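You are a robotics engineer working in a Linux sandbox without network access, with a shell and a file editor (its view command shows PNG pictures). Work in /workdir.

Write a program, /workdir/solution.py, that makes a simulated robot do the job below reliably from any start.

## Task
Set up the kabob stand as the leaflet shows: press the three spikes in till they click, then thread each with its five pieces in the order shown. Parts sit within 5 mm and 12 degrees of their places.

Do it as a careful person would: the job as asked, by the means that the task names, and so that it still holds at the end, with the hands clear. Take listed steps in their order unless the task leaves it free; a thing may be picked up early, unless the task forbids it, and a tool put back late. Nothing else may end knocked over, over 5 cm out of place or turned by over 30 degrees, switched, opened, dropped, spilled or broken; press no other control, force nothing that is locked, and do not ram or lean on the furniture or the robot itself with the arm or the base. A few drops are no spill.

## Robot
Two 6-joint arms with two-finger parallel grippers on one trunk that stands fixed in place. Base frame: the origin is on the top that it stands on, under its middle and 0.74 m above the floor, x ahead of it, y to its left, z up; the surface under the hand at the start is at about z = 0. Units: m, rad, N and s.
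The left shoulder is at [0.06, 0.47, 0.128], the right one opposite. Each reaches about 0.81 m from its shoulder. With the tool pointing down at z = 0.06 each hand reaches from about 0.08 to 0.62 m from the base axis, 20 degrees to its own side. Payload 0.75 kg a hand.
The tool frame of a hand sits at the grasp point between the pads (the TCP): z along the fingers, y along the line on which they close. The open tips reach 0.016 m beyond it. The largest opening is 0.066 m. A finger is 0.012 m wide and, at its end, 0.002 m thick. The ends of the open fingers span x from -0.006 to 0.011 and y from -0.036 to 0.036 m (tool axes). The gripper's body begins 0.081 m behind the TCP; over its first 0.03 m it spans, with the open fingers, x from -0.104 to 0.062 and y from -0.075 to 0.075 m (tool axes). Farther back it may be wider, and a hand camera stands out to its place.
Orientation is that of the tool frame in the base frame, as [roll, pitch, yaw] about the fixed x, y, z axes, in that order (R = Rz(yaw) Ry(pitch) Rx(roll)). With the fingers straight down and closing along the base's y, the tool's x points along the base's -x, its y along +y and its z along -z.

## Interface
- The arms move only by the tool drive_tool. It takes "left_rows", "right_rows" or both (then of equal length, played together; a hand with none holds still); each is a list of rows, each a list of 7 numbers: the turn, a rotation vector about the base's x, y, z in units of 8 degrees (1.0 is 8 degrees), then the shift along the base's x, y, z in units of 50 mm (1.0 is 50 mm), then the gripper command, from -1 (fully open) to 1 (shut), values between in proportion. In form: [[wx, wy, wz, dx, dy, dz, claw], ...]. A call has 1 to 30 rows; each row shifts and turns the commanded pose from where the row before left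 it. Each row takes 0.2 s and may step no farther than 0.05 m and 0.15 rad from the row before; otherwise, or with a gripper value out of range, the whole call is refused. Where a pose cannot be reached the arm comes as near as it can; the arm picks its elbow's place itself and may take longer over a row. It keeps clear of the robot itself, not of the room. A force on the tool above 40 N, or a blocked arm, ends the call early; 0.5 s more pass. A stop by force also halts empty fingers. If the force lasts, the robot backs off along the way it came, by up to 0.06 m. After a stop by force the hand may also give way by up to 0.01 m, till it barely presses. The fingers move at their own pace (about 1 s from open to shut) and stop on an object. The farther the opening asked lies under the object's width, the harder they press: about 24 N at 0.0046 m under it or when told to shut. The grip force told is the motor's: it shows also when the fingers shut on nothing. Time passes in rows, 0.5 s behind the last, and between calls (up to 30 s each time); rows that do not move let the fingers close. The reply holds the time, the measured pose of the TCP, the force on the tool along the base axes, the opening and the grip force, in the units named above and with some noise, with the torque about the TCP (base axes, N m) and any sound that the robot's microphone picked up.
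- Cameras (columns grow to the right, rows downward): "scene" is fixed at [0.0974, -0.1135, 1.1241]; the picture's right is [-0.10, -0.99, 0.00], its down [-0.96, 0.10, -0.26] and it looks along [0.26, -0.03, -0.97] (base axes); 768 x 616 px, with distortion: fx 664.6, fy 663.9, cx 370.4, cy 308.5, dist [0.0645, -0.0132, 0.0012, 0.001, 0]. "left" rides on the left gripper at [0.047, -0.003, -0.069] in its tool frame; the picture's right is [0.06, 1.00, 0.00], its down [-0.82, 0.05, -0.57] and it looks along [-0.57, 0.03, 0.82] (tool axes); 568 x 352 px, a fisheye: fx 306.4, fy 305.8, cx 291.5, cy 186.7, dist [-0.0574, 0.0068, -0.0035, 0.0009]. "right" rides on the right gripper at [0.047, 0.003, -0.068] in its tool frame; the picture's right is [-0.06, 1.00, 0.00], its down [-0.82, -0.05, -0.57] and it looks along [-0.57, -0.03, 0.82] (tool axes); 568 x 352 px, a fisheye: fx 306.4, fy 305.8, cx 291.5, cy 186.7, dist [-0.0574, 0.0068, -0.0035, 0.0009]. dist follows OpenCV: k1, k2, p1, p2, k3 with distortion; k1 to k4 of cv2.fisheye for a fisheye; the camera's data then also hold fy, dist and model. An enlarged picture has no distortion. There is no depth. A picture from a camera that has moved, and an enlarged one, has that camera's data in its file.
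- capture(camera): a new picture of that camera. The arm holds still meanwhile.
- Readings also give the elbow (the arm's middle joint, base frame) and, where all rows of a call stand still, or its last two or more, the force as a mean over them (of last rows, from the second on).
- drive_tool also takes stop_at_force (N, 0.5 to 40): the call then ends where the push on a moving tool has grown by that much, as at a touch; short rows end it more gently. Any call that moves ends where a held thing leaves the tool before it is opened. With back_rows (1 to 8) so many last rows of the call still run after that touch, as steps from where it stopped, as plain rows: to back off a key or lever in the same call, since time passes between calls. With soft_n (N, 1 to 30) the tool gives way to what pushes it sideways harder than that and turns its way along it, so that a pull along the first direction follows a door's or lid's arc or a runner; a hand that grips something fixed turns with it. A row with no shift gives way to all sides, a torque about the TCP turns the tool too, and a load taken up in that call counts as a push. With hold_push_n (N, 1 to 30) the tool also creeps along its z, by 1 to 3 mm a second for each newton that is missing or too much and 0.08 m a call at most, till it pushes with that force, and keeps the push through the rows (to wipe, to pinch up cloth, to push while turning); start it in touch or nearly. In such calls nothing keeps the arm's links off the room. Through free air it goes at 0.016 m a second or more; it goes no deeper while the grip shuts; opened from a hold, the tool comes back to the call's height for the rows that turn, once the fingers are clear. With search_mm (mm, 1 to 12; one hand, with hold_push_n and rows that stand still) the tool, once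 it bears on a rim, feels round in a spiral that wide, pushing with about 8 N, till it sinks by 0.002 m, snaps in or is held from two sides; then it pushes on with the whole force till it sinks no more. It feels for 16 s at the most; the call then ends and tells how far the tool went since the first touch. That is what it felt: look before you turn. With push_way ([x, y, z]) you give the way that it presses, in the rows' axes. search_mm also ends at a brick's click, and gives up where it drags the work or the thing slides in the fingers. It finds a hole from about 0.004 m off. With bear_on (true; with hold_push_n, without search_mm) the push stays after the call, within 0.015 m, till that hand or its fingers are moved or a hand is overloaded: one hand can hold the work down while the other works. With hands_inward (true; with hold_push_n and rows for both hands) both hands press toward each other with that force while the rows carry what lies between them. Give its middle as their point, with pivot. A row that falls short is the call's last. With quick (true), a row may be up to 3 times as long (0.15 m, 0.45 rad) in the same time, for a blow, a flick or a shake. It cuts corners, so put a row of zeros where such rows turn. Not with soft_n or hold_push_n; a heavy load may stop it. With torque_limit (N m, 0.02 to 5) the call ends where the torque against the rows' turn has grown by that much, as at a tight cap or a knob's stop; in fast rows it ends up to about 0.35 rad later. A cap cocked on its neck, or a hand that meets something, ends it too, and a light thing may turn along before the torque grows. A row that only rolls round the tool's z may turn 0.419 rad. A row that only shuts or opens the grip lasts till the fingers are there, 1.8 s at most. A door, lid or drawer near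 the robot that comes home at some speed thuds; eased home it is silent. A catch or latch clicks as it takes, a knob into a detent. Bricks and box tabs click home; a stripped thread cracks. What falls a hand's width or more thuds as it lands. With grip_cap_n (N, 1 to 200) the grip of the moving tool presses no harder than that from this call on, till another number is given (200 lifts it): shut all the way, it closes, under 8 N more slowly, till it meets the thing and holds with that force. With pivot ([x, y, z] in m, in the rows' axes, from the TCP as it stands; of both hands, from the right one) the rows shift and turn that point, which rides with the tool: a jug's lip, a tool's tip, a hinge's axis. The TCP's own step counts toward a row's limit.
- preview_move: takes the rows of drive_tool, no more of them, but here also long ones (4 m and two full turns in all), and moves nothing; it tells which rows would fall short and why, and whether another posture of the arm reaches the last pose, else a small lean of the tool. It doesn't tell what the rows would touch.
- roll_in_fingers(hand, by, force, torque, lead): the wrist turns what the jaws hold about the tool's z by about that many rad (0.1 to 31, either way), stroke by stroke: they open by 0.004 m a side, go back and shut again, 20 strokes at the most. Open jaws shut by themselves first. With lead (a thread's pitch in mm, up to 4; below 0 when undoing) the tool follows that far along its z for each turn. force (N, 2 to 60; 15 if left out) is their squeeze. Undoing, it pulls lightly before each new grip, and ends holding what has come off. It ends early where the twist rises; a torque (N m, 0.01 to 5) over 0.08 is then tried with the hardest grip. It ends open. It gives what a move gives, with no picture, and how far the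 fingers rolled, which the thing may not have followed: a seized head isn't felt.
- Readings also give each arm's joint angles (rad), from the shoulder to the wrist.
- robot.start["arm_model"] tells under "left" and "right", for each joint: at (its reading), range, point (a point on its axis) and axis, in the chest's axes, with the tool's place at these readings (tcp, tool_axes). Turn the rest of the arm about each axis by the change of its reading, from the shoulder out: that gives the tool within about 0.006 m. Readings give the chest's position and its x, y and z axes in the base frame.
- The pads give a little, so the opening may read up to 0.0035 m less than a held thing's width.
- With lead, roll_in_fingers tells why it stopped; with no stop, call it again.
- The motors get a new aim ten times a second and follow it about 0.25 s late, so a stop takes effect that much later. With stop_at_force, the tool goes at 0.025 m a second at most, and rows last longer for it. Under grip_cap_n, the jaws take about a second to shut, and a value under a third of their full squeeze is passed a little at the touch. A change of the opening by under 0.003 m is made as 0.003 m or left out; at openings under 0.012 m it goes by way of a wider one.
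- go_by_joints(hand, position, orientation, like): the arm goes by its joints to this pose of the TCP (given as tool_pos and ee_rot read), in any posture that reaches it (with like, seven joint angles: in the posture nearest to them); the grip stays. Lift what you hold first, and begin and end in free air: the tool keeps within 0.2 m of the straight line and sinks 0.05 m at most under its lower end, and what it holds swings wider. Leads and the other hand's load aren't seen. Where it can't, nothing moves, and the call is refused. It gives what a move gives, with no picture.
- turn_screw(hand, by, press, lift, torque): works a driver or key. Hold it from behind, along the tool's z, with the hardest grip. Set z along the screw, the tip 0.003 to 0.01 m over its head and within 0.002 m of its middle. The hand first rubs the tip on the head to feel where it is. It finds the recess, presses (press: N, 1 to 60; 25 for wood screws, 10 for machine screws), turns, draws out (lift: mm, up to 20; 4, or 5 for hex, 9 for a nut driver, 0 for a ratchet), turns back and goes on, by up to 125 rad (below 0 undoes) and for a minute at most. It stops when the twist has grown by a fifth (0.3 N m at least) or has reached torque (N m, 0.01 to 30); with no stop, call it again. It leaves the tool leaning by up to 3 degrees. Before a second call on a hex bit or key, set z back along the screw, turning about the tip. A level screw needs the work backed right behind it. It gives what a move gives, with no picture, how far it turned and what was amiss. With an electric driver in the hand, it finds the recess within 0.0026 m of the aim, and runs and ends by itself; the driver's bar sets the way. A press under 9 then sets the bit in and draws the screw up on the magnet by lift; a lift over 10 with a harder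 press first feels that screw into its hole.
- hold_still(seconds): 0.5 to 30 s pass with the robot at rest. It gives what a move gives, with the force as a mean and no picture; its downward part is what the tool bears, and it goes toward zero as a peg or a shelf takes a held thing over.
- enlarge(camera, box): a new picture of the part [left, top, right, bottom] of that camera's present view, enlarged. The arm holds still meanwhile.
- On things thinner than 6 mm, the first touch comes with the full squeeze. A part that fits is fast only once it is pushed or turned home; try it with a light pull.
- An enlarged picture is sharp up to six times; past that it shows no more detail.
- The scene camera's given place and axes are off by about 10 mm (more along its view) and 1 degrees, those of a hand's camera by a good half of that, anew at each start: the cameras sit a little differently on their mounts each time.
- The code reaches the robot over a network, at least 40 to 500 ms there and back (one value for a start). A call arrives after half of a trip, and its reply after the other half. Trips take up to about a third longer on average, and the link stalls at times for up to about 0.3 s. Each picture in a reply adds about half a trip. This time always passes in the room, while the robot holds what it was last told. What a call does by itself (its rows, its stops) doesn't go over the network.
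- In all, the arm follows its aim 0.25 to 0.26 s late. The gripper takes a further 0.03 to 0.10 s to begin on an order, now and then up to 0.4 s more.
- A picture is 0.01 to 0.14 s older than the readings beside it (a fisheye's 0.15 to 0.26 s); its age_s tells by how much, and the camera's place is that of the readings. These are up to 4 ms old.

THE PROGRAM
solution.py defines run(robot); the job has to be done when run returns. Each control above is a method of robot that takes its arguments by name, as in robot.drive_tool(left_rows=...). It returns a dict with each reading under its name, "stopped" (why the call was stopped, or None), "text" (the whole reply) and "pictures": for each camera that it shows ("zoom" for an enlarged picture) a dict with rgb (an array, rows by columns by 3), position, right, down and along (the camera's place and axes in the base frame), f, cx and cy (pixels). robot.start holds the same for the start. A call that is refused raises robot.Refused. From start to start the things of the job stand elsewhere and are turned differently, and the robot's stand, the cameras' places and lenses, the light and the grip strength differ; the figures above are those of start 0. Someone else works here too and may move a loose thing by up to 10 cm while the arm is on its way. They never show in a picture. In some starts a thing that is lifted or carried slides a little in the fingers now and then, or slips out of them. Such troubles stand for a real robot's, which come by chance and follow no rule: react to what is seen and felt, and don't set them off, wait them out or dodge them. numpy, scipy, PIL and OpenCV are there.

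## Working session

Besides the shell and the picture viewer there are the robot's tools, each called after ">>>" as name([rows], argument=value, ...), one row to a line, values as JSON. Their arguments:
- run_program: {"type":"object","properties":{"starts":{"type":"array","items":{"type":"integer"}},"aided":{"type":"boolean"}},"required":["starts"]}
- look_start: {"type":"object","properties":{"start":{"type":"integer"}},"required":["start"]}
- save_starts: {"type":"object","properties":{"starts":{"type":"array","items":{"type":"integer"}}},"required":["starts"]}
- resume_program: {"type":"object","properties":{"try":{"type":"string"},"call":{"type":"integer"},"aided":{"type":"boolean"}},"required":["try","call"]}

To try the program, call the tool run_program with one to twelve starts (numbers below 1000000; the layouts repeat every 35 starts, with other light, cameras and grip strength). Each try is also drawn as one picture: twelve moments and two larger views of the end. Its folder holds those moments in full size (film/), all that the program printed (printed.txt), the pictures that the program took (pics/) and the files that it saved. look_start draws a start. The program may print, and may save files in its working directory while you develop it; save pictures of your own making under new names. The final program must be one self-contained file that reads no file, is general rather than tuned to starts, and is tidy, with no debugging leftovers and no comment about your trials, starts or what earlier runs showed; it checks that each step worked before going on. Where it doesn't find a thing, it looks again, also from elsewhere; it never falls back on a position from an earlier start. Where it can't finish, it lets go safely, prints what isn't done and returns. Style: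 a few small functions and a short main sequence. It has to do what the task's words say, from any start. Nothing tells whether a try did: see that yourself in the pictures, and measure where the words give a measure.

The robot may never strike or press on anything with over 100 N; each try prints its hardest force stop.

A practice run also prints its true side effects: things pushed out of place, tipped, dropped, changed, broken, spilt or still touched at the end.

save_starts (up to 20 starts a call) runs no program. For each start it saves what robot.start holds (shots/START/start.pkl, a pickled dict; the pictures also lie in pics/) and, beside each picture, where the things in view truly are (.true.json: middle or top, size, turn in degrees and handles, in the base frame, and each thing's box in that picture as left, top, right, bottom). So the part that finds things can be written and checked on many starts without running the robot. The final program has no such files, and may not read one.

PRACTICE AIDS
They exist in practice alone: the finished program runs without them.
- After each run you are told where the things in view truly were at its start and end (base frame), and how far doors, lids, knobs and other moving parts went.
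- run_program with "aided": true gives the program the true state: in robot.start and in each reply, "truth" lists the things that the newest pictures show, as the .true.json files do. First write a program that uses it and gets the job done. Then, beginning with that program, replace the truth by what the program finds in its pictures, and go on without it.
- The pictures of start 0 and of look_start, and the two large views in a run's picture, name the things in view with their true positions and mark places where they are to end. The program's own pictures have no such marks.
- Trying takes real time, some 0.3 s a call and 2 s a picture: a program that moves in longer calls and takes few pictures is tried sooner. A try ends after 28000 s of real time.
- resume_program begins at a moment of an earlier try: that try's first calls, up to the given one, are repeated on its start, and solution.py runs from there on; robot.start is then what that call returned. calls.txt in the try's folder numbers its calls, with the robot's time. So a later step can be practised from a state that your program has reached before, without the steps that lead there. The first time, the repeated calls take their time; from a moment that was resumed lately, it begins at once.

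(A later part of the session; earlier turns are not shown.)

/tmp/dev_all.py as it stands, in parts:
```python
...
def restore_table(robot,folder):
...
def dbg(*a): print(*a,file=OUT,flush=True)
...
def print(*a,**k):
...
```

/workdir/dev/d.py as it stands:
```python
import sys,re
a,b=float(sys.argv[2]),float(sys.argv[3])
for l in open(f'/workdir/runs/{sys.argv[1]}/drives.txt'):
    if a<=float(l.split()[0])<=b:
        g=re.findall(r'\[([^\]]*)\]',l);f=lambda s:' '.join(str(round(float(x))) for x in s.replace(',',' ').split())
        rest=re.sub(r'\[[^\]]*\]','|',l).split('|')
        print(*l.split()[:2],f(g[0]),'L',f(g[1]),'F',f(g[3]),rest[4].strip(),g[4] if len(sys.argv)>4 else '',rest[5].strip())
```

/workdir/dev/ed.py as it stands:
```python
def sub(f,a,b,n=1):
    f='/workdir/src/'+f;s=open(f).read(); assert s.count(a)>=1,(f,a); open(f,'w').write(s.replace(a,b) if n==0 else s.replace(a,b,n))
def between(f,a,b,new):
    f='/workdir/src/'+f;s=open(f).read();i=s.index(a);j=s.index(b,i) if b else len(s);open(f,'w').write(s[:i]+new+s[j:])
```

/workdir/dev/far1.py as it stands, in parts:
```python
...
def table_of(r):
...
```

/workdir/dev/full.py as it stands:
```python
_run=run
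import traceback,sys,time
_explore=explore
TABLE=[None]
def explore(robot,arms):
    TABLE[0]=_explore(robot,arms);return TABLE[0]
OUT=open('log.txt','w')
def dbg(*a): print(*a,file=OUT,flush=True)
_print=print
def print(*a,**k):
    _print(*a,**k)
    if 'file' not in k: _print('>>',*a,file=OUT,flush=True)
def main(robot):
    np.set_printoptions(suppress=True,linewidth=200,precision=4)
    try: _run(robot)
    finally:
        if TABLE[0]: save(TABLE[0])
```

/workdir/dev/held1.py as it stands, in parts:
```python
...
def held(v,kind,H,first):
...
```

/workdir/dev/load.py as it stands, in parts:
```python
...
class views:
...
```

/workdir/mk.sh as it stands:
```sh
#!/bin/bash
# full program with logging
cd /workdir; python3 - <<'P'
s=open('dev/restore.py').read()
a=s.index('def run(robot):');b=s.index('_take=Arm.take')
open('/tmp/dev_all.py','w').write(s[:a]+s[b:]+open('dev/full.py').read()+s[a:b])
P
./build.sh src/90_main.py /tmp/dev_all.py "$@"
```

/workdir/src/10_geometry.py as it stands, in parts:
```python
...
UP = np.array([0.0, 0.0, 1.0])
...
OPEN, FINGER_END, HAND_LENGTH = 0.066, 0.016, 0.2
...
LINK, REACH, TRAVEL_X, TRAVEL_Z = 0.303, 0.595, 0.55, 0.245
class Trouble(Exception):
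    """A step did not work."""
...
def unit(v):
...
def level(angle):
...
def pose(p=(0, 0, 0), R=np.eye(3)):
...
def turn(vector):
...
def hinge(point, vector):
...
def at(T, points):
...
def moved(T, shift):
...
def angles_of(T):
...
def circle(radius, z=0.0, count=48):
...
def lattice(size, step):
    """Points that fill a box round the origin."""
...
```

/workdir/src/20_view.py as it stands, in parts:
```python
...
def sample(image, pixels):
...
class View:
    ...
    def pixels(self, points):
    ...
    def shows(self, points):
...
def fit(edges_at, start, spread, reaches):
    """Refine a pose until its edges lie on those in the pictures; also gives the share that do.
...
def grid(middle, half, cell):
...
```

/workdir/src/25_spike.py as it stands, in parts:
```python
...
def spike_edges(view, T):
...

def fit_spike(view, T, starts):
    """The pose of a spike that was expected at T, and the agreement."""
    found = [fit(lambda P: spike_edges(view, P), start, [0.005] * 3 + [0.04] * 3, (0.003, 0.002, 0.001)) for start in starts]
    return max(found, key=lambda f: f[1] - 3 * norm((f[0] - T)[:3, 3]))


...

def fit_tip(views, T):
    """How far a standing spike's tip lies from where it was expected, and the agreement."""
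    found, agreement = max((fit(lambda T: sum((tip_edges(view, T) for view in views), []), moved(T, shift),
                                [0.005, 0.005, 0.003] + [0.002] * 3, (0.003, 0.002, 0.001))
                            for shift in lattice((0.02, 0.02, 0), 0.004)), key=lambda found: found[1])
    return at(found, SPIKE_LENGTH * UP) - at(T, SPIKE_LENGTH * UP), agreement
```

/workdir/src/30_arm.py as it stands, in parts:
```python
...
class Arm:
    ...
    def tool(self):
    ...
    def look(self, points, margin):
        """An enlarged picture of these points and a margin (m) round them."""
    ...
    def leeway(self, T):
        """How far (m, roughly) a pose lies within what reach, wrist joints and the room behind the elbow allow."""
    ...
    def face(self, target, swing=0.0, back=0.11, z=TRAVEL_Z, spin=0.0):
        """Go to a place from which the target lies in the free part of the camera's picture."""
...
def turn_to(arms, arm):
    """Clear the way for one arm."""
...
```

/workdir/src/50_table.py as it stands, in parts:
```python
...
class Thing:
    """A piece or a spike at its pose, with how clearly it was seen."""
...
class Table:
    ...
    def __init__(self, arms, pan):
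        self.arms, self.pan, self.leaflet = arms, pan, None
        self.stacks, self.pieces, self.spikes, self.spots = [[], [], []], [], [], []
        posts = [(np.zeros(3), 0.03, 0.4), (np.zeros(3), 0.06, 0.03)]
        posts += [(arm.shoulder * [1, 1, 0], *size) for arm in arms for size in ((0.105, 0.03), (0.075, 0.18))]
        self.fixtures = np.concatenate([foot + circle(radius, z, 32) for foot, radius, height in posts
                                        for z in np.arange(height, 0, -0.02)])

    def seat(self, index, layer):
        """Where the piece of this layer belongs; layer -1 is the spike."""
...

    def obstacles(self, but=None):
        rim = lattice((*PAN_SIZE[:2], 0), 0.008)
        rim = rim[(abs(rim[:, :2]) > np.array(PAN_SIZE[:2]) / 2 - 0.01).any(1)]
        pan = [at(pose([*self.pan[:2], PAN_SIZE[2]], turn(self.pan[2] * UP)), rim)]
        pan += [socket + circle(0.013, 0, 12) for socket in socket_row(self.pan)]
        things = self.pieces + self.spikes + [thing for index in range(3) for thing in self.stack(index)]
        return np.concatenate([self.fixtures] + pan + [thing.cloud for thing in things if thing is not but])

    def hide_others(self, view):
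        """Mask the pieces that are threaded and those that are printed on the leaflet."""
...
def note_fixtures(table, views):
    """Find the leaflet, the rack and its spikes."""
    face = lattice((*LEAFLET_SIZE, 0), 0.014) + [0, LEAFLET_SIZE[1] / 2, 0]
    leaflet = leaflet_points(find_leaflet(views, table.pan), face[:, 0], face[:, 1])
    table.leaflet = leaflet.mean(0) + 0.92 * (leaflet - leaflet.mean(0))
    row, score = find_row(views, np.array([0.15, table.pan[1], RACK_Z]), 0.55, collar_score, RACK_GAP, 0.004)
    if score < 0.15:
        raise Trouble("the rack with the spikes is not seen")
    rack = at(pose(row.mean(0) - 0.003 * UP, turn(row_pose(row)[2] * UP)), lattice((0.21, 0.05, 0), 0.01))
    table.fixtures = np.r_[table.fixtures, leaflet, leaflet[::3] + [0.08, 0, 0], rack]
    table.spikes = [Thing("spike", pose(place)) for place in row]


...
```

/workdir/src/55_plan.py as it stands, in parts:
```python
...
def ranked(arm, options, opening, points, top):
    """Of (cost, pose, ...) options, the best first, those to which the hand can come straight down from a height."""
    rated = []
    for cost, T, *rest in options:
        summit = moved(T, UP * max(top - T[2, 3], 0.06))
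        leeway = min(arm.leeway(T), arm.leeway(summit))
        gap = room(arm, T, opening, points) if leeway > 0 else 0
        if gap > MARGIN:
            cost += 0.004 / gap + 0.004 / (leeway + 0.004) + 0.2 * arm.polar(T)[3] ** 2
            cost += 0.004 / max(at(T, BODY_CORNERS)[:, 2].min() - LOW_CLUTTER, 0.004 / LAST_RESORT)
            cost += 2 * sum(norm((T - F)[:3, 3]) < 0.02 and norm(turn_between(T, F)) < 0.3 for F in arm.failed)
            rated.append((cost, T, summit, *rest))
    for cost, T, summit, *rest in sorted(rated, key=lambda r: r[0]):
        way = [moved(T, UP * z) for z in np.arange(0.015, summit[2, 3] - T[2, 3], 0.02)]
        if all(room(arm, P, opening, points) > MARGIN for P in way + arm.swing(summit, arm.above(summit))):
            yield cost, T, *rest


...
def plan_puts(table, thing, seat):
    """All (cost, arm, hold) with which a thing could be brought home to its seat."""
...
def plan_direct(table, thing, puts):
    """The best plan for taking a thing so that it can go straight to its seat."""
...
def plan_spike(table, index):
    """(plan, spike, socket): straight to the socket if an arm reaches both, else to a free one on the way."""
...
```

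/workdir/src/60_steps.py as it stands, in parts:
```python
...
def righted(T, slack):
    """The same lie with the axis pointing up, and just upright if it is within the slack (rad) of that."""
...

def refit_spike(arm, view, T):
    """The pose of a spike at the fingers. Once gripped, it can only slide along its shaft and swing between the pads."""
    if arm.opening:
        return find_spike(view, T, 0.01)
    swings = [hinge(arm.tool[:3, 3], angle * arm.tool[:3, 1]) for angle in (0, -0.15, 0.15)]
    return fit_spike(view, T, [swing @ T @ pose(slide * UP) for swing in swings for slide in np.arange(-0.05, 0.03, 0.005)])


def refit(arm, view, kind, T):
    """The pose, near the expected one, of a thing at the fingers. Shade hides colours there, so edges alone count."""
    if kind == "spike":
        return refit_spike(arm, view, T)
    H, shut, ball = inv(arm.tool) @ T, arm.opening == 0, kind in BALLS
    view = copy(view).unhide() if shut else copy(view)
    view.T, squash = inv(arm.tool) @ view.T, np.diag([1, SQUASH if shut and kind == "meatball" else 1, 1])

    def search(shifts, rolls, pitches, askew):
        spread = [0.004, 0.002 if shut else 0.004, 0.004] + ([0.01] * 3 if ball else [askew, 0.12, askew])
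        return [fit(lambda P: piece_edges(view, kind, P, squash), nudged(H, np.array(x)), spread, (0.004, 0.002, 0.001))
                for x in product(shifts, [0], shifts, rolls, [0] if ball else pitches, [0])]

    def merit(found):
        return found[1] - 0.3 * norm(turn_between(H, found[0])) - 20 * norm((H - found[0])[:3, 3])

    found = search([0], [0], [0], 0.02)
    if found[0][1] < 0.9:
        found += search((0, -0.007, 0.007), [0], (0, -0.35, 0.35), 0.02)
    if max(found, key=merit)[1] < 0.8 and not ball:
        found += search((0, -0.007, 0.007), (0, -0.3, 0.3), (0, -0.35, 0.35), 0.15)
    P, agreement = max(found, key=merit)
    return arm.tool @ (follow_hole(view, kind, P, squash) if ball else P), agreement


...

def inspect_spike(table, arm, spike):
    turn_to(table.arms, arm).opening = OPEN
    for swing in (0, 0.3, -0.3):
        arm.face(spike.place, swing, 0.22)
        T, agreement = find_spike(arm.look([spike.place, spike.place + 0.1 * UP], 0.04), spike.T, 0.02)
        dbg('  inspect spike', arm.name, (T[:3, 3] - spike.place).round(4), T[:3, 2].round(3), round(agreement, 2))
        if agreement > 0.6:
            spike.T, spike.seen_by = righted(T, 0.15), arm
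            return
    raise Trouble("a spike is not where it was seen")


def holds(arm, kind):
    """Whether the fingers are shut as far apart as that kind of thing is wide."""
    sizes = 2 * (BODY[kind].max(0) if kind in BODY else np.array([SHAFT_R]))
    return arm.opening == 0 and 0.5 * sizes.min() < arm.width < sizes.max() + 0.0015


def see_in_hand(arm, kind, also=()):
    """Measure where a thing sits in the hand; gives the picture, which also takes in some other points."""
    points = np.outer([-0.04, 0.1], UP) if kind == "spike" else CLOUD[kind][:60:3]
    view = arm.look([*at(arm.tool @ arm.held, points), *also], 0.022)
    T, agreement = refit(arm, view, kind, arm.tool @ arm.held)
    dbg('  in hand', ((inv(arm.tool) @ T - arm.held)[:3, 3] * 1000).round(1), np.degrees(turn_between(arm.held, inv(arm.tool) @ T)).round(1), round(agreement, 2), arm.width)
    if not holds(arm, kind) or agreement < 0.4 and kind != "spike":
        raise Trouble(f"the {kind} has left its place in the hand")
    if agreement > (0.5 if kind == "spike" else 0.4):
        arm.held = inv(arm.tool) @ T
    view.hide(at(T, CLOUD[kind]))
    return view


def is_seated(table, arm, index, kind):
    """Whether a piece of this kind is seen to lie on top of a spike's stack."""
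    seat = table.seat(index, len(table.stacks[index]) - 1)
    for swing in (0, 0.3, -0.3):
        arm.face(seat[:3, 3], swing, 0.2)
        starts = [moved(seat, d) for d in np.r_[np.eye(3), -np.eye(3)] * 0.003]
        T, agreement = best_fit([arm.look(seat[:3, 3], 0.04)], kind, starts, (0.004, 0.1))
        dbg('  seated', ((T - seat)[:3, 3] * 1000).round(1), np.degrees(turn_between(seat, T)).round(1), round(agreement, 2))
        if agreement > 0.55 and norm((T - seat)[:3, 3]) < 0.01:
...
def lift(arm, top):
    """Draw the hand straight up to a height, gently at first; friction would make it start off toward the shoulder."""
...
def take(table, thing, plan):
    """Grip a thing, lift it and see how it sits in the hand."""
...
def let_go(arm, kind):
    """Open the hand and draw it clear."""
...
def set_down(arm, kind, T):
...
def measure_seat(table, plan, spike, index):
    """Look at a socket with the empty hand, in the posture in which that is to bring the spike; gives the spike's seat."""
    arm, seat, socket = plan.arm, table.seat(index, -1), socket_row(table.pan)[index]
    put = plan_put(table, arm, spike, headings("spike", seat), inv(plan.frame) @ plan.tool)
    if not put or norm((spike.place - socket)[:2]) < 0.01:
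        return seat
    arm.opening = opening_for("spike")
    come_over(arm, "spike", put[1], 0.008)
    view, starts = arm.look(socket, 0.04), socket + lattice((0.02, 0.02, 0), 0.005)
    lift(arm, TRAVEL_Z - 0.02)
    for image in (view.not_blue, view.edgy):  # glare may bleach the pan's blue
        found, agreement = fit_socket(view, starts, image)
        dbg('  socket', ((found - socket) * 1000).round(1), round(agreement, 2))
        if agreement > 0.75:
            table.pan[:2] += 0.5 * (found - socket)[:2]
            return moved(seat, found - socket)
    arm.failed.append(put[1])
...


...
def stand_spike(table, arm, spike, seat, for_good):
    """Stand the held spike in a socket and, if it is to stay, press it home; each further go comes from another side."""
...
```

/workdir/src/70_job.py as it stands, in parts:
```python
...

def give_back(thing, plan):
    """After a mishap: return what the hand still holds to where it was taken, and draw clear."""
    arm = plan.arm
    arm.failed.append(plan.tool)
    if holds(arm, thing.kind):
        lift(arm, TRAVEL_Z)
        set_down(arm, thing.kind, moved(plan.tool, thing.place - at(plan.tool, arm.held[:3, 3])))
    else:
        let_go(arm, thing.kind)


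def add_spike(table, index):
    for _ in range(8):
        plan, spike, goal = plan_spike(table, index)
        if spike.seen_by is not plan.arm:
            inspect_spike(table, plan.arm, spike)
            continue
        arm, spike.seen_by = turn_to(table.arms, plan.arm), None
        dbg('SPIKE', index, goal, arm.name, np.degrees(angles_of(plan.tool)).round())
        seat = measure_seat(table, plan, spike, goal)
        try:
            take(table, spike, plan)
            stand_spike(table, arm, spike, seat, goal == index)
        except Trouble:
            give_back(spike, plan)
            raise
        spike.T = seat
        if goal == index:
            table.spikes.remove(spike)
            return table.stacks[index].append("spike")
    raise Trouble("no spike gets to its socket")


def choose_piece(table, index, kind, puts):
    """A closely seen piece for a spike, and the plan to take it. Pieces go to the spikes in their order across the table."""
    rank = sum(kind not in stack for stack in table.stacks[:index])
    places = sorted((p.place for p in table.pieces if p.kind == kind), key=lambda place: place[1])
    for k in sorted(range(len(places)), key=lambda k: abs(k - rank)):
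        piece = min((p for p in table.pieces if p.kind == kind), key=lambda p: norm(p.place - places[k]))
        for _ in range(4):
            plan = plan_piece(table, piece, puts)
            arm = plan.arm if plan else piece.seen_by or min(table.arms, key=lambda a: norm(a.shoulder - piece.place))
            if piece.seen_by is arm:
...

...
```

View /tmp/m.png

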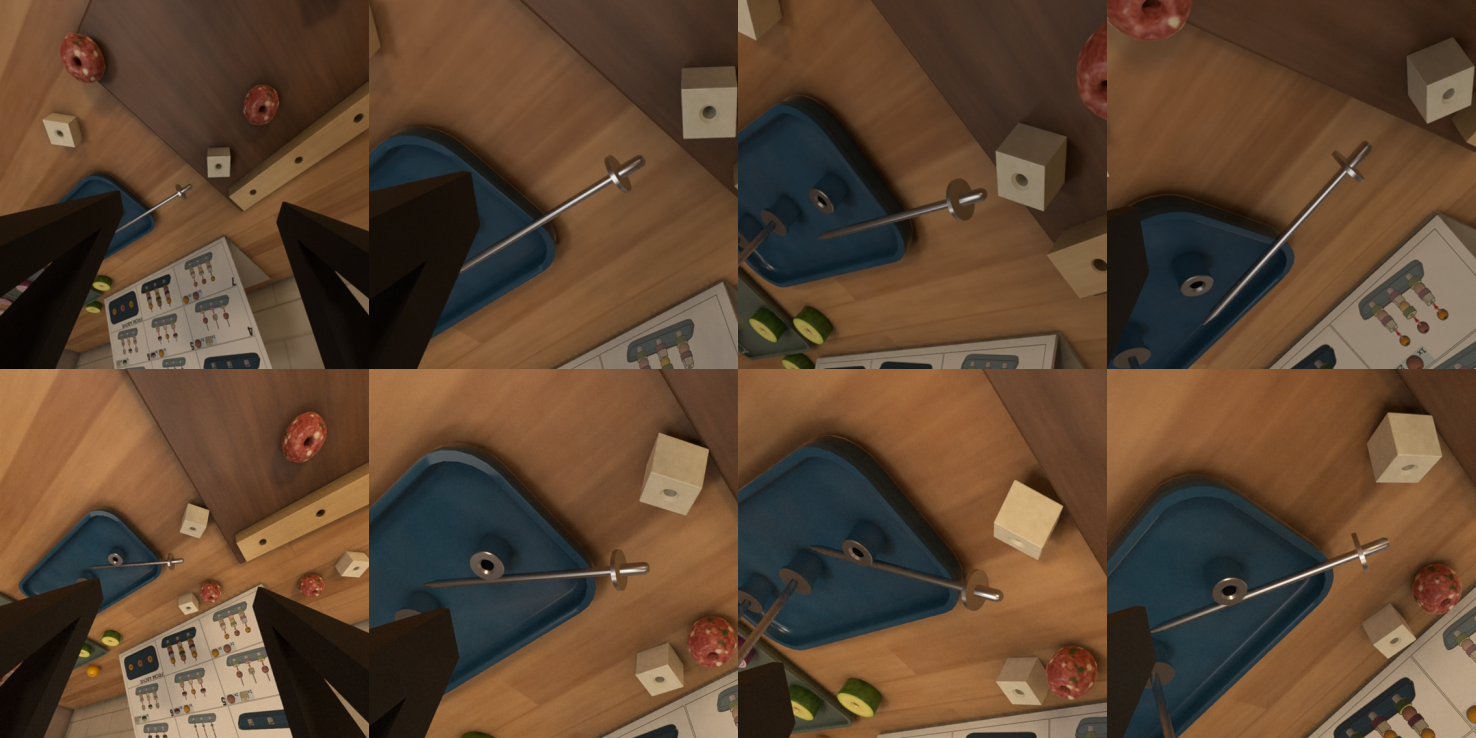

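```bash
cd /workdir && cat > /tmp/e.py <<'EOF'
import sys; sys.path.insert(0,'dev')
from ed import *
between('25_spike.py','def fit_spike(view, T, starts):','def fit_tip(','''def fit_spike(views, starts, spread=(0.005, 0.04)):
    """The best pose of a spike from these starts, and its agreement with the pictures."""
    return max((fit(lambda T: sum((spike_edges(view, T) for view in views), []), start, np.repeat(spread, 3),
                    (0.7 * spread[0], 0.002, 0.001)) for start in starts), key=lambda found: found[1])


def find_spike(view, T, search):
    """The pose of a spike that lies within some distance of T, and the agreement."""
    return fit_spike([view], [moved(T, view.T[:3, :3] @ shift) for shift in lattice((2 * search, 2 * search, 0), 0.005)])


def bars(view):
    """The middle and direction of the clearest long, narrow things that lie on the table."""
    found = []
    for angle in np.arange(0, np.pi, 0.04):
        points = view.target + at(pose(0.015 * UP, turn(angle * UP)), grid(np.zeros(3), 0.24, 0.0015))
        image = cv2.blur(sample(view.hue, view.pixels(points)), (1, 7))
        edge = np.minimum(norm(np.roll(image, 1, 1) - np.roll(image, -1, 1), axis=2), 0.3) * view.shows(points)
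        flanks = [np.roll(edge, k, 1) for k in (-2, 2, -6, 6)]
        score = cv2.blur(np.minimum(*flanks[:2]) - np.maximum(*flanks[2:]), (1, 85))
        found.append((score.max(), points.reshape(-1, 3)[score.argmax()], angle))
    peaks = [bar for k, bar in enumerate(found) if bar[0] >= max(found[k - 1][0], found[(k + 1) % len(found)][0])]
    return [bar[1:] for bar in sorted(peaks, key=lambda bar: -bar[0])[:5]]


def lying_spikes(view):
    """Poses in which a spike may lie in a picture, at several depths."""
    for middle, angle in bars(view):
        ways = [pose(middle, turn(level(angle + np.pi / 2) * way * np.pi / 2)) for way in (1, -1)]
        T, _ = fit_spike([view], [way @ pose(-along * UP) for way in ways for along in np.arange(0.04, 0.12, 0.005)])
        yield from (moved(T, depth * unit(T[:3, 3] - view.T[:3, 3])) for depth in np.arange(-0.021, 0.015, 0.007))


''')
between('60_steps.py','def refit_spike(','def refit(','''def refit_spike(arm, view, T):
    """The pose of a spike at the fingers. Once gripped, it can only slide along its shaft and swing between the pads."""
    if arm.opening:
        return find_spike(view, T, 0.01)
    swings = [hinge(arm.tool[:3, 3], angle * arm.tool[:3, 1]) for angle in (0, -0.15, 0.15)]
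    return fit_spike([view], [swing @ T @ pose(slide * UP) for swing in swings for slide in np.arange(-0.05, 0.03, 0.005)])


''')
sub('55_plan.py','''leeway = min(arm.leeway(T), arm.leeway(summit))
''','''leeway = min(arm.leeway(T), arm.leeway(summit)) + (0.006 if arm.opening == 0 else 0)
''')
EOF
python3 /tmp/e.py; ./mk.sh; cat > dev/lie3.py <<'EOF'
from far1 import *
def job(a):
    run,old=a;V=views(run);t=table_of(old);t.leaflet=pickle.load(open(f'runs/{old}/log.pkl','rb'))['leaflet']
    vs=[t.hide_others(V[i]) for i in (0,2,4)];t0=time.time()
    R=[(fit_spike(vs,[T],(0.008,0.1)),k) for k,v in enumerate(vs) for T in lying_spikes(v)]
    R.sort(key=lambda r:-r[0][1]);out=[];s=f'{run} {time.time()-t0:.0f}s\n'
    for (P,a),k in R:
        if all(norm((P-Q)[:3,3])>.01 for Q in out) and len(out)<3: out.append(P);s+=f'{a:.2f} {k} {P[:3,3]} {P[:3,2]} n={sum(norm((P-r[0][0])[:3,3])<.003 for r in R)}\n'
    cs=[V[i] for i in (1,3,5)];P,a=fit_spike(cs,[out[0]],(0.008,0.1));s+=f'close {a:.2f} {P[:3,3]} {P[:3,2]} {[round(find_spike(c,P,.01)[1],2) for c in cs]}\n'
    sp=Thing('spike',P);t.spikes=[sp];idx=[k for k in range(3) if not t.stacks[k]][0]
    pl=plan_direct(t,sp,plan_puts(t,sp,t.seat(idx,-1)));s+=f'plan {pl and (pl.cost,pl.arm.name,np.degrees(angles_of(pl.tool)).round(),pl.tool[:3,3])}'
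    return s
from multiprocessing import Pool
for s in Pool(2).map(job,(('034_start1133','033_start1133'),('035_start1138','033_start1138'))): print(s)
EOF
python3 dev/lie3.py
```

```text
034_start1133 19s
0.36 1 [0.426 0.078 0.01 ] [-0.163 -0.976  0.143] n=5
0.33 0 [0.422 0.085 0.02 ] [-0.141 -0.982  0.126] n=2
0.30 1 [0.282 0.019 0.008] [ 0.996 -0.068 -0.055] n=2
close 0.57 [0.426 0.077 0.01 ] [-0.179 -0.969  0.171] [np.float64(0.57), np.float64(0.77), np.float64(0.59)]
plan (np.float64(4.465277632550615), 'right', array([-90., -27.,  18.]), array([0.421, 0.058, 0.02 ]))
035_start1138 19s
0.52 0 [0.365 0.162 0.024] [-0.435 -0.89  -0.133] n=8
0.36 2 [0.377 0.159 0.013] [-0.533 -0.845 -0.032] n=3
0.31 2 [0.161 0.258 0.011] [ 0.998 -0.063  0.016] n=3
close 0.68 [0.364 0.162 0.025] [-0.437 -0.889 -0.139] [np.float64(0.64), np.float64(0.68), np.float64(0.69)]
plan None
```

```bash
cd /workdir && cat > /tmp/e.py <<'EOF'
import sys; sys.path.insert(0,'dev')
from ed import *
between('60_steps.py','def inspect_spike(','def holds(','''def inspect_spike(table, arm, spike):
    """Look at a spike from nearby, from several sides unless it plainly stands upright; true if it is there."""
    turn_to(table.arms, arm).opening = OPEN
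    views = []
    for swing in (0, 0.35, -0.35):
        arm.face(spike.place, swing, 0.22)
        views.append(arm.look(at(spike.T, np.outer([0, 0.1], UP)), 0.04))
        T, agreement = find_spike(views[-1], spike.T, 0.02)
        dbg('  inspect spike', arm.name, (T[:3, 3] - spike.place).round(4), T[:3, 2].round(3), round(agreement, 2))
        if agreement > 0.6 and T[2, 2] > 0.99:
            T = righted(T, 0.15)
            break
    else:
        T, agreement = fit_spike(views, [spike.T, T], (0.008, 0.1))
        dbg('  from three sides', T[:3, 3].round(3), T[:3, 2].round(3), round(agreement, 2))
    spike.score = agreement * (agreement > 0.5)
    if spike.score:
        spike.T, spike.seen_by = T, arm
    return spike.score > 0


def search_spike(table, spike):
    """Find a spike that has slipped from the hand: it may stand or lean in a hole, or lie on the table."""
    arm, last, views = turn_to(table.arms, table.nearest_arm(spike.place)), spike.T, []
    arm.opening = OPEN
    for swing in (0, 0.4, -0.4):
        arm.face(spike.place, swing, 0.16)
        views.append(table.hide_others(arm.look(spike.place, 0.2)))
    leans = np.r_[[np.zeros(3)], circle(0.15, 0, 6), circle(0.33, 0, 12)]
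    guesses = [pose(hole + 0.035 * norm(lean) * UP, turn(lean)) for hole in table.free_holes(spike) for lean in leans]
    guesses += [T for view in views for T in lying_spikes(view)]
    found = sorted((fit_spike(views, [T], (0.008, 0.1)) for T in guesses), key=lambda f: -f[1])
    for _ in range(3):
        spike.T = found[0][0]
        dbg('  guess', spike.place.round(3), spike.T[:3, 2].round(2), round(found[0][1], 2))
        if inspect_spike(table, arm, spike):
            return
        found = [f for f in found if norm(f[0][:3, 3] - spike.place) > 0.02]
    spike.T = last
    raise Trouble("a spike is lost")


''')
sub('60_steps.py','''    if not put or norm((spike.place - socket)[:2]) < 0.01:
        return seat
''','''    if norm((spike.place - socket)[:2]) < 0.012:
        return moved(seat, (spike.place - socket) * [1, 1, 0])
    if not put:
        raise Trouble("there is no room at a socket")
''')
sub('50_table.py','''    def obstacles(self, but=None):
''','''    def nearest_arm(self, place):
        return min(self.arms, key=lambda arm: norm(arm.shoulder - place))

    def free_holes(self, spike):
        """The holes of rack and pan in which no other spike stands."""
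        holes = [*self.rack, *(self.seat(index, -1)[:3, 3] for index in range(3) if not self.stacks[index])]
        return [hole for hole in holes if all(norm(hole - other.place) > 0.03 for other in self.spikes if other is not spike)]

    def obstacles(self, but=None):
''')
sub('50_table.py','self.arms, self.pan, self.leaflet = arms, pan, None','self.arms, self.pan, self.leaflet, self.rack = arms, pan, None, None')
sub('50_table.py','table.spikes = [Thing("spike", pose(place)) for place in row]','table.rack, table.spikes = row, [Thing("spike", pose(place)) for place in row]')
sub('70_job.py','piece.seen_by or min(table.arms, key=lambda a: norm(a.shoulder - piece.place))','piece.seen_by or table.nearest_arm(piece.place)')
between('70_job.py','def give_back(','def choose_piece(','''def give_back(thing, plan):
    """After a mishap: return what the hand still holds to where it was taken, or note where it fell, and draw clear."""
    arm = plan.arm
    arm.failed.append(plan.tool)
    if holds(arm, thing.kind):
        lift(arm, TRAVEL_Z)
        return set_down(arm, thing.kind, moved(plan.tool, thing.place - at(plan.tool, arm.held[:3, 3])))
    if arm.opening == 0:
        thing.T = moved(thing.T, (arm.tool - thing.T)[:3, 3] * [1, 1, 0])
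    let_go(arm, thing.kind)


def add_spike(table, index):
    for _ in range(10):
        for lost in (spike for spike in table.spikes if not spike.score):
            search_spike(table, lost)
        plan, spike, goal = plan_spike(table, index)
        if spike.seen_by is not plan.arm:
            inspect_spike(table, plan.arm, spike)
            continue
        arm, spike.seen_by = turn_to(table.arms, plan.arm), None
        dbg('SPIKE', index, goal, arm.name, np.degrees(angles_of(plan.tool)).round())
        seat = measure_seat(table, plan, spike, goal)
        try:
            take(table, spike, plan)
            stand_spike(table, arm, spike, seat, goal == index)
        except Trouble:
            spike.score = 0
            give_back(spike, plan)
            raise
        spike.T = seat
        if goal == index:
            table.spikes.remove(spike)
            return table.stacks[index].append("spike")
    raise Trouble("no spike gets to its socket")


''')
EOF
python3 /tmp/e.py; cat > dev/exp10.py <<'EOF'
def main(robot):
    r=robot.hold_still(seconds=.5);y=robot.start['left_tool_pos']
    run,place=RUN
    table=restore_table(robot,run);table.rack=np.array([table.spikes[0].place]);sp=table.spikes[0]
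    sp.T=pose([*place,.036]);sp.score=0
    try: add_spike(table,2)
    except Trouble as e: print(e)
    turn_to(table.arms,None);dbg(table.stacks)
EOF
echo "RUN=('033_start1133',[0.4267,0.1097])" > /tmp/r.py; ./mk.sh /tmp/r.py dev/exp10.py; python3 dev/undef.py
```

```text
undefined {}
unused ['st']
```

>>> resume_program(try="033_start1133", call=525)

```text
start 1133: the program ran to its end; ended at 845 s after 46 calls; force stops 0; side effects: none; picture: runs/036_start1133/film.png
truly, at the start (base frame, m): iron drip pan middle [0.387, -0.117, 0.013], turned -93.0 degrees; zucchini wheel middle [0.488, -0.363, 0.014], turned -97.0 degrees; beef meatball middle [0.302, 0.314, 0.028], turned -87.0 degrees; red onion wheel middle [0.125, -0.311, 0.009], turned -123.0 degrees; paneer cube middle [0.352, 0.332, 0.025], turned 71.0 degrees; yellow tomato middle [0.211, -0.268, 0.015], turned 40.0 degrees; red onion wheel middle [0.39, -0.435, 0.013], turned -88.0 degrees; paneer cube middle [0.275, 0.031, 0.013], turned 132.0 degrees; yellow tomato middle [0.287, -0.531, 0.019], turned 78.0 degrees; zucchini wheel middle [0.506, -0.265, 0.01], turned -58.0 degrees; beef meatball middle [0.406, 0.235, 0.028], turned -84.0 degrees; zucchini wheel middle [0.562, -0.407, 0.01], turned -133.0 degrees; beef meatball middle [0.26, 0.125, 0.028], turned -81.0 degrees; red onion wheel middle [0.378, -0.572, 0.009], turned -6.0 degrees; paneer cube middle [0.43, 0.158, 0.025], turned -38.0 degrees; yellow tomato middle [0.48, -0.514, 0.019], turned -33.0 degrees
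truly, at the end (base frame, m): iron drip pan middle [0.386, -0.117, 0.013], turned -93.0 degrees; zucchini wheel middle [0.488, -0.363, 0.014], turned -97.0 degrees; beef meatball middle [0.3, 0.313, 0.028], turned -86.0 degrees; red onion wheel middle [0.125, -0.311, 0.009], turned -123.0 degrees; paneer cube middle [0.35, 0.332, 0.025], turned 72.0 degrees; yellow tomato middle [0.211, -0.268, 0.015], turned 40.0 degrees; red onion wheel middle [0.39, -0.435, 0.013], turned -88.0 degrees; paneer cube middle [0.275, 0.031, 0.013], turned 132.0 degrees; yellow tomato middle [0.287, -0.531, 0.019], turned 78.0 degrees; zucchini wheel middle [0.506, -0.265, 0.01], turned -58.0 degrees; beef meatball middle [0.404, 0.235, 0.028], turned -84.0 degrees; zucchini wheel middle [0.562, -0.407, 0.01], turned -133.0 degrees; beef meatball middle [0.259, 0.124, 0.028], turned -80.0 degrees; red onion wheel middle [0.378, -0.572, 0.009], turned -6.0 degrees; paneer cube middle [0.429, 0.159, 0.025], turned -38.0 degrees; yellow tomato middle [0.48, -0.514, 0.019], turned -33.0 degrees
a spike is lost
```

```bash
cd /workdir && cat runs/036_start1133/log.txt | cut -c1-150
```

```text
  guess [0.456 0.348 0.011] [ 0.07 -1.    0.01] 0.4
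  inspect spike left [ 0.0064 -0.0052  0.015 ] [ 0.079 -0.997  0.012] 0.53
  inspect spike left [ 0.0054 -0.0052  0.0174] [ 0.07  -0.997  0.015] 0.49
  inspect spike left [ 0.0063 -0.006   0.0111] [ 0.111 -0.994 -0.022] 0.65
  from three sides [0.463 0.342 0.023] [ 0.121 -0.991 -0.051] 0.39
  guess [0.235 0.101 0.007] [-0.09  1.   -0.01] 0.32
  inspect spike left [ 0.0009  0.0072 -0.0066] [-0.081  0.997 -0.013] 0.38
  inspect spike left [ 0.0019  0.0048 -0.0106] [-0.103  0.995 -0.016] 0.42
  inspect spike left [ 0.0001  0.0003 -0.001 ] [-0.081  0.997 -0.011] 0.55
  from three sides [0.235 0.101 0.006] [-0.075  0.997 -0.021] 0.43
  guess [ 0.382 -0.04   0.026] [-0.04 -0.06  1.  ] 0.31
  inspect spike left [0.0147 0.0091 0.0009] [-0.062 -0.079  0.995] 0.36
  inspect spike left [-0.0038 -0.0004 -0.0034] [-0.044 -0.058  0.997] 0.4
  inspect spike left [0.0094 0.0042 0.0111] [-0.035 -0.059  0.998] 0.39
  from three sides [ 0.392 -0.037  0.035] [-0.042 -0.05   0.998] 0.3
>> a spike is lost
[['spike'], ['spike'], []]
```

```bash
cd /workdir && cat > /tmp/e.py <<'EOF'
import sys; sys.path.insert(0,'dev')
from ed import *
sub('60_steps.py','''key=lambda f: -f[1])
    for _ in range(3):
        spike.T = found[0][0]''','''key=lambda f: norm((f[0] - last)[:2, 3]) - f[1])
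    for _ in range(4):
        spike.T = found[0][0]''')
EOF
python3 /tmp/e.py; ./mk.sh /tmp/r.py dev/exp10.py
```

```text
(no output)
```

>>> resume_program(try="033_start1133", call=525)

```text
start 1133: the program ran to its end; ended at 879 s after 72 calls; force stops 0; side effects: none; picture: runs/037_start1133/film.png
truly, at the start (base frame, m): iron drip pan middle [0.387, -0.117, 0.013], turned -93.0 degrees; zucchini wheel middle [0.488, -0.363, 0.014], turned -97.0 degrees; beef meatball middle [0.302, 0.314, 0.028], turned -87.0 degrees; red onion wheel middle [0.125, -0.311, 0.009], turned -123.0 degrees; paneer cube middle [0.352, 0.332, 0.025], turned 71.0 degrees; yellow tomato middle [0.211, -0.268, 0.015], turned 40.0 degrees; red onion wheel middle [0.39, -0.435, 0.013], turned -88.0 degrees; paneer cube middle [0.275, 0.031, 0.013], turned 132.0 degrees; yellow tomato middle [0.287, -0.531, 0.019], turned 78.0 degrees; zucchini wheel middle [0.506, -0.265, 0.01], turned -58.0 degrees; beef meatball middle [0.406, 0.235, 0.028], turned -84.0 degrees; zucchini wheel middle [0.562, -0.407, 0.01], turned -133.0 degrees; beef meatball middle [0.26, 0.125, 0.028], turned -81.0 degrees; red onion wheel middle [0.378, -0.572, 0.009], turned -6.0 degrees; paneer cube middle [0.43, 0.158, 0.025], turned -38.0 degrees; yellow tomato middle [0.48, -0.514, 0.019], turned -33.0 degrees
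truly, at the end (base frame, m): iron drip pan middle [0.386, -0.117, 0.013], turned -93.0 degrees; zucchini wheel middle [0.488, -0.363, 0.014], turned -97.0 degrees; beef meatball middle [0.3, 0.313, 0.028], turned -86.0 degrees; red onion wheel middle [0.125, -0.311, 0.009], turned -123.0 degrees; paneer cube middle [0.35, 0.332, 0.025], turned 72.0 degrees; yellow tomato middle [0.211, -0.268, 0.015], turned 40.0 degrees; red onion wheel middle [0.39, -0.435, 0.013], turned -88.0 degrees; paneer cube middle [0.275, 0.031, 0.013], turned 132.0 degrees; yellow tomato middle [0.287, -0.531, 0.019], turned 78.0 degrees; zucchini wheel middle [0.506, -0.265, 0.01], turned -58.0 degrees; beef meatball middle [0.404, 0.235, 0.028], turned -84.0 degrees; zucchini wheel middle [0.562, -0.407, 0.01], turned -133.0 degrees; beef meatball middle [0.259, 0.124, 0.028], turned -80.0 degrees; red onion wheel middle [0.378, -0.572, 0.009], turned -6.0 degrees; paneer cube middle [0.429, 0.159, 0.025], turned -38.0 degrees; yellow tomato middle [0.48, -0.514, 0.019], turned -33.0 degrees
the right hand's way down is blocked
```

```bash
cd /workdir && cat runs/037_start1133/log.txt | cut -c1-150
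```

```text
  guess [0.426 0.081 0.012] [-0.16 -0.98  0.11] 0.36
  inspect spike left [ 0.0017  0.0002 -0.0006] [-0.158 -0.977  0.144] 0.75
  inspect spike left [-0.0018 -0.0022  0.0022] [-0.167 -0.975  0.143] 0.84
  inspect spike left [ 0.0016 -0.      0.0011] [-0.137 -0.983  0.126] 0.69
  from three sides [0.425 0.082 0.013] [-0.134 -0.979  0.155] 0.52
  inspect spike right [-0.     -0.0005 -0.0004] [-0.154 -0.977  0.147] 0.74
  inspect spike right [ 0.0007 -0.     -0.0018] [-0.155 -0.977  0.149] 0.75
  inspect spike right [-0.0006  0.0004 -0.0005] [-0.155 -0.977  0.146] 0.68
  from three sides [0.424 0.08  0.013] [-0.155 -0.977  0.148] 0.59
SPIKE 2 2 right [-94. -30.   8.]
  socket [-5.   3.6  3.7] 0.88
>> the right hand's way down is blocked
[['spike'], ['spike'], []]
```

```bash
cd /workdir && python3 dev/d.py 037_start1133 850 875 | cut -c1-220; tail -n 14 runs/037_start1133/drives.txt | head -8 | cut -c60-200; ls runs/037_start1133/film
```

```text
851.4 r 358 -36 262 L 0 F -1 -2 -1 0.0239 0.0  right hand out of reach, approached as far as the arm can: row 19 (row 19: the arm is stretched; short by 0.006 m and 0.035 rad)
854.1 r 417 52 250 L 0 F -2 -1 0 0.0239 0.0  
855.4 r 430 68 192 L 0 F -1 -1 1 0.0239 0.0  
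856.3 r 430 68 192 L 0 F -1 -1 1 0.0239 0.0  
857.1 r 430 68 192 L 0 F -1 0 0 0.0239 0.1  
858.0 r 430 68 192 L 0 F 0 0 1 0.0239 0.0  
858.9 r 430 68 191 L 0 F 0 -1 1 0.0239 0.0  
860.7 r 430 68 191 L 0 F -1 -2 0 0.0239 0.0  stopped in row 3 (right hand): the arm was blocked; the commanded pose is now the measured one stops so far: 1
861.6 r 430 68 191 L 0 F -1 -1 0 0.0239 0.0  stops so far: 1
862.5 r 430 69 183 L 0 F -4 -3 -4 0.0239 0.2  right hand out of reach, approached as far as the arm can: row 1 (row 1: the arm is stretched; short by 0.011 m and 0.0 rad) stops so far: 1
863.3 r 430 68 199 L 0 F 1 1 -1 0.0239 0.0  right hand out of reach, approached as far as the arm can: row 1 (row 1: the arm is stretched; short by 0.008 m and 0.0 rad) stops so far: 1
864.2 r 427 65 207 L 0 F 0 -2 1 0.0239 0.0  right hand out of reach, approached as far as the arm can: row 1 (row 1: the arm is stretched; short by 0.011 m and 0.0 rad) stops so far: 1
865.1 r 427 65 210 L 0 F 0 -1 1 0.0239 0.0  right hand out of reach, approached as far as the arm can: row 1 (row 1: the arm is stretched; short by 0.018 m and 0.017 rad) stops so far: 1
866.0 r 427 65 210 L 0 F 0 -1 1 0.0239 0.1  right hand out of reach, approached as far as the arm can: row 1 (row 1: the arm is stretched; short by 0.014 m and 0.017 rad) stops so far: 1
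866.9 r 427 64 210 L 0 F -1 0 0 0.0239 0.1  right hand out of reach, approached as far as the arm can: row 1 (row 1: the arm is stretched; short by 0.014 m and 0.017 rad) stops so far: 1
867.8 r 427 64 210 L 0 F 0 0 1 0.0239 0.0  right hand out of reach, approached as far as the arm can: row 1 (row 1: the arm is stretched; short by 0.016 m and 0.0 rad) stops so far: 1
869.1 r 409 40 237 L 0 F 6 8 2 0.0239 0.1  stops so far: 1
.0239 0.0 [0.937, 1.058, 0.0, 0.023, 0.103, 1.552, 2.648] 
.0239 0.0 [0.937, 1.058, 0.0, 0.024, 0.103, 1.552, 2.648] stopped in row 3 (right hand): the arm was blocked; the commanded pose is now the m
] 0.0239 0.0 [0.937, 1.058, 0.0, 0.024, 0.103, 1.552, 2.648]  stops so far: 1
.0239 0.2 [0.937, 1.04, 0.0, 0.084, 0.103, 1.524, 2.649]  right hand out of reach, approached as far as the arm can: row 1 (row 1: the arm is
.0239 0.0 [0.937, 0.963, 0.0, 0.192, 0.105, 1.471, 2.642]  right hand out of reach, approached as far as the arm can: row 1 (row 1: the arm i
.0239 0.0 [0.937, 0.935, 0.0, 0.216, 0.105, 1.475, 2.641]  right hand out of reach, approached as far as the arm can: row 1 (row 1: the arm i
.0239 0.0 [0.937, 0.934, 0.0, 0.209, 0.105, 1.477, 2.641]  right hand out of reach, approached as far as the arm can: row 1 (row 1: the arm i
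.0239 0.1 [0.937, 0.934, 0.0, 0.211, 0.105, 1.478, 2.641]  right hand out of reach, approached as far as the arm can: row 1 (row 1: the arm i
00_741s.png
01_741s.png
02_782s.png
03_782s.png
04_782s.png
05_823s.png
06_823s.png
07_867s.png
08_867s.png
09_867s.png
10_879s.png
11_879s.png
```

```bash
cd /workdir && cat mk.sh build.sh && wc -l src/*.py && cat src/90_main.py
```

```text
#!/bin/bash
# full program with logging
cd /workdir; python3 - <<'P'
s=open('dev/restore.py').read()
a=s.index('def run(robot):');b=s.index('_take=Arm.take')
open('/tmp/dev_all.py','w').write(s[:a]+s[b:]+open('dev/full.py').read()+s[a:b])
P
./build.sh src/90_main.py /tmp/dev_all.py "$@"
#!/bin/bash
# build.sh [extra files]: concatenates src/NN_*.py and extras into solution.py
cd /workdir; cat src/[0-8][0-9]_*.py "$@" > solution.py; python3 -m py_compile solution.py
    2 src/05_dbg.py
   91 src/10_geometry.py
  196 src/20_view.py
   70 src/25_spike.py
  118 src/26_pieces.py
   23 src/27_leaflet.py
  213 src/30_arm.py
   83 src/40_calib.py
  132 src/50_table.py
  175 src/55_plan.py
  341 src/60_steps.py
  130 src/70_job.py
   17 src/90_main.py
 1591 total


def run(robot):
    arms, table = (Arm(robot, "left"), Arm(robot, "right")), None
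    try:
        table = explore(robot, arms)
        build(table)
        print("done: three spikes clicked in, five pieces seen seated on each")
    except (Trouble, robot.Refused) as trouble:
        print(f"stopped: {trouble}")
        for name, layers, stack in zip(("right", "middle", "left"), LAYERS, table.stacks if table else [[]] * 3):
            print(f"not done at the {name} socket:", ", ".join(("spike", *layers)[len(stack):]) or "nothing")
    for arm in arms:
        try:
            arm.park()
        except (Trouble, robot.Refused) as trouble:
            print(f"the {arm.name} arm is not parked: {trouble}")
```

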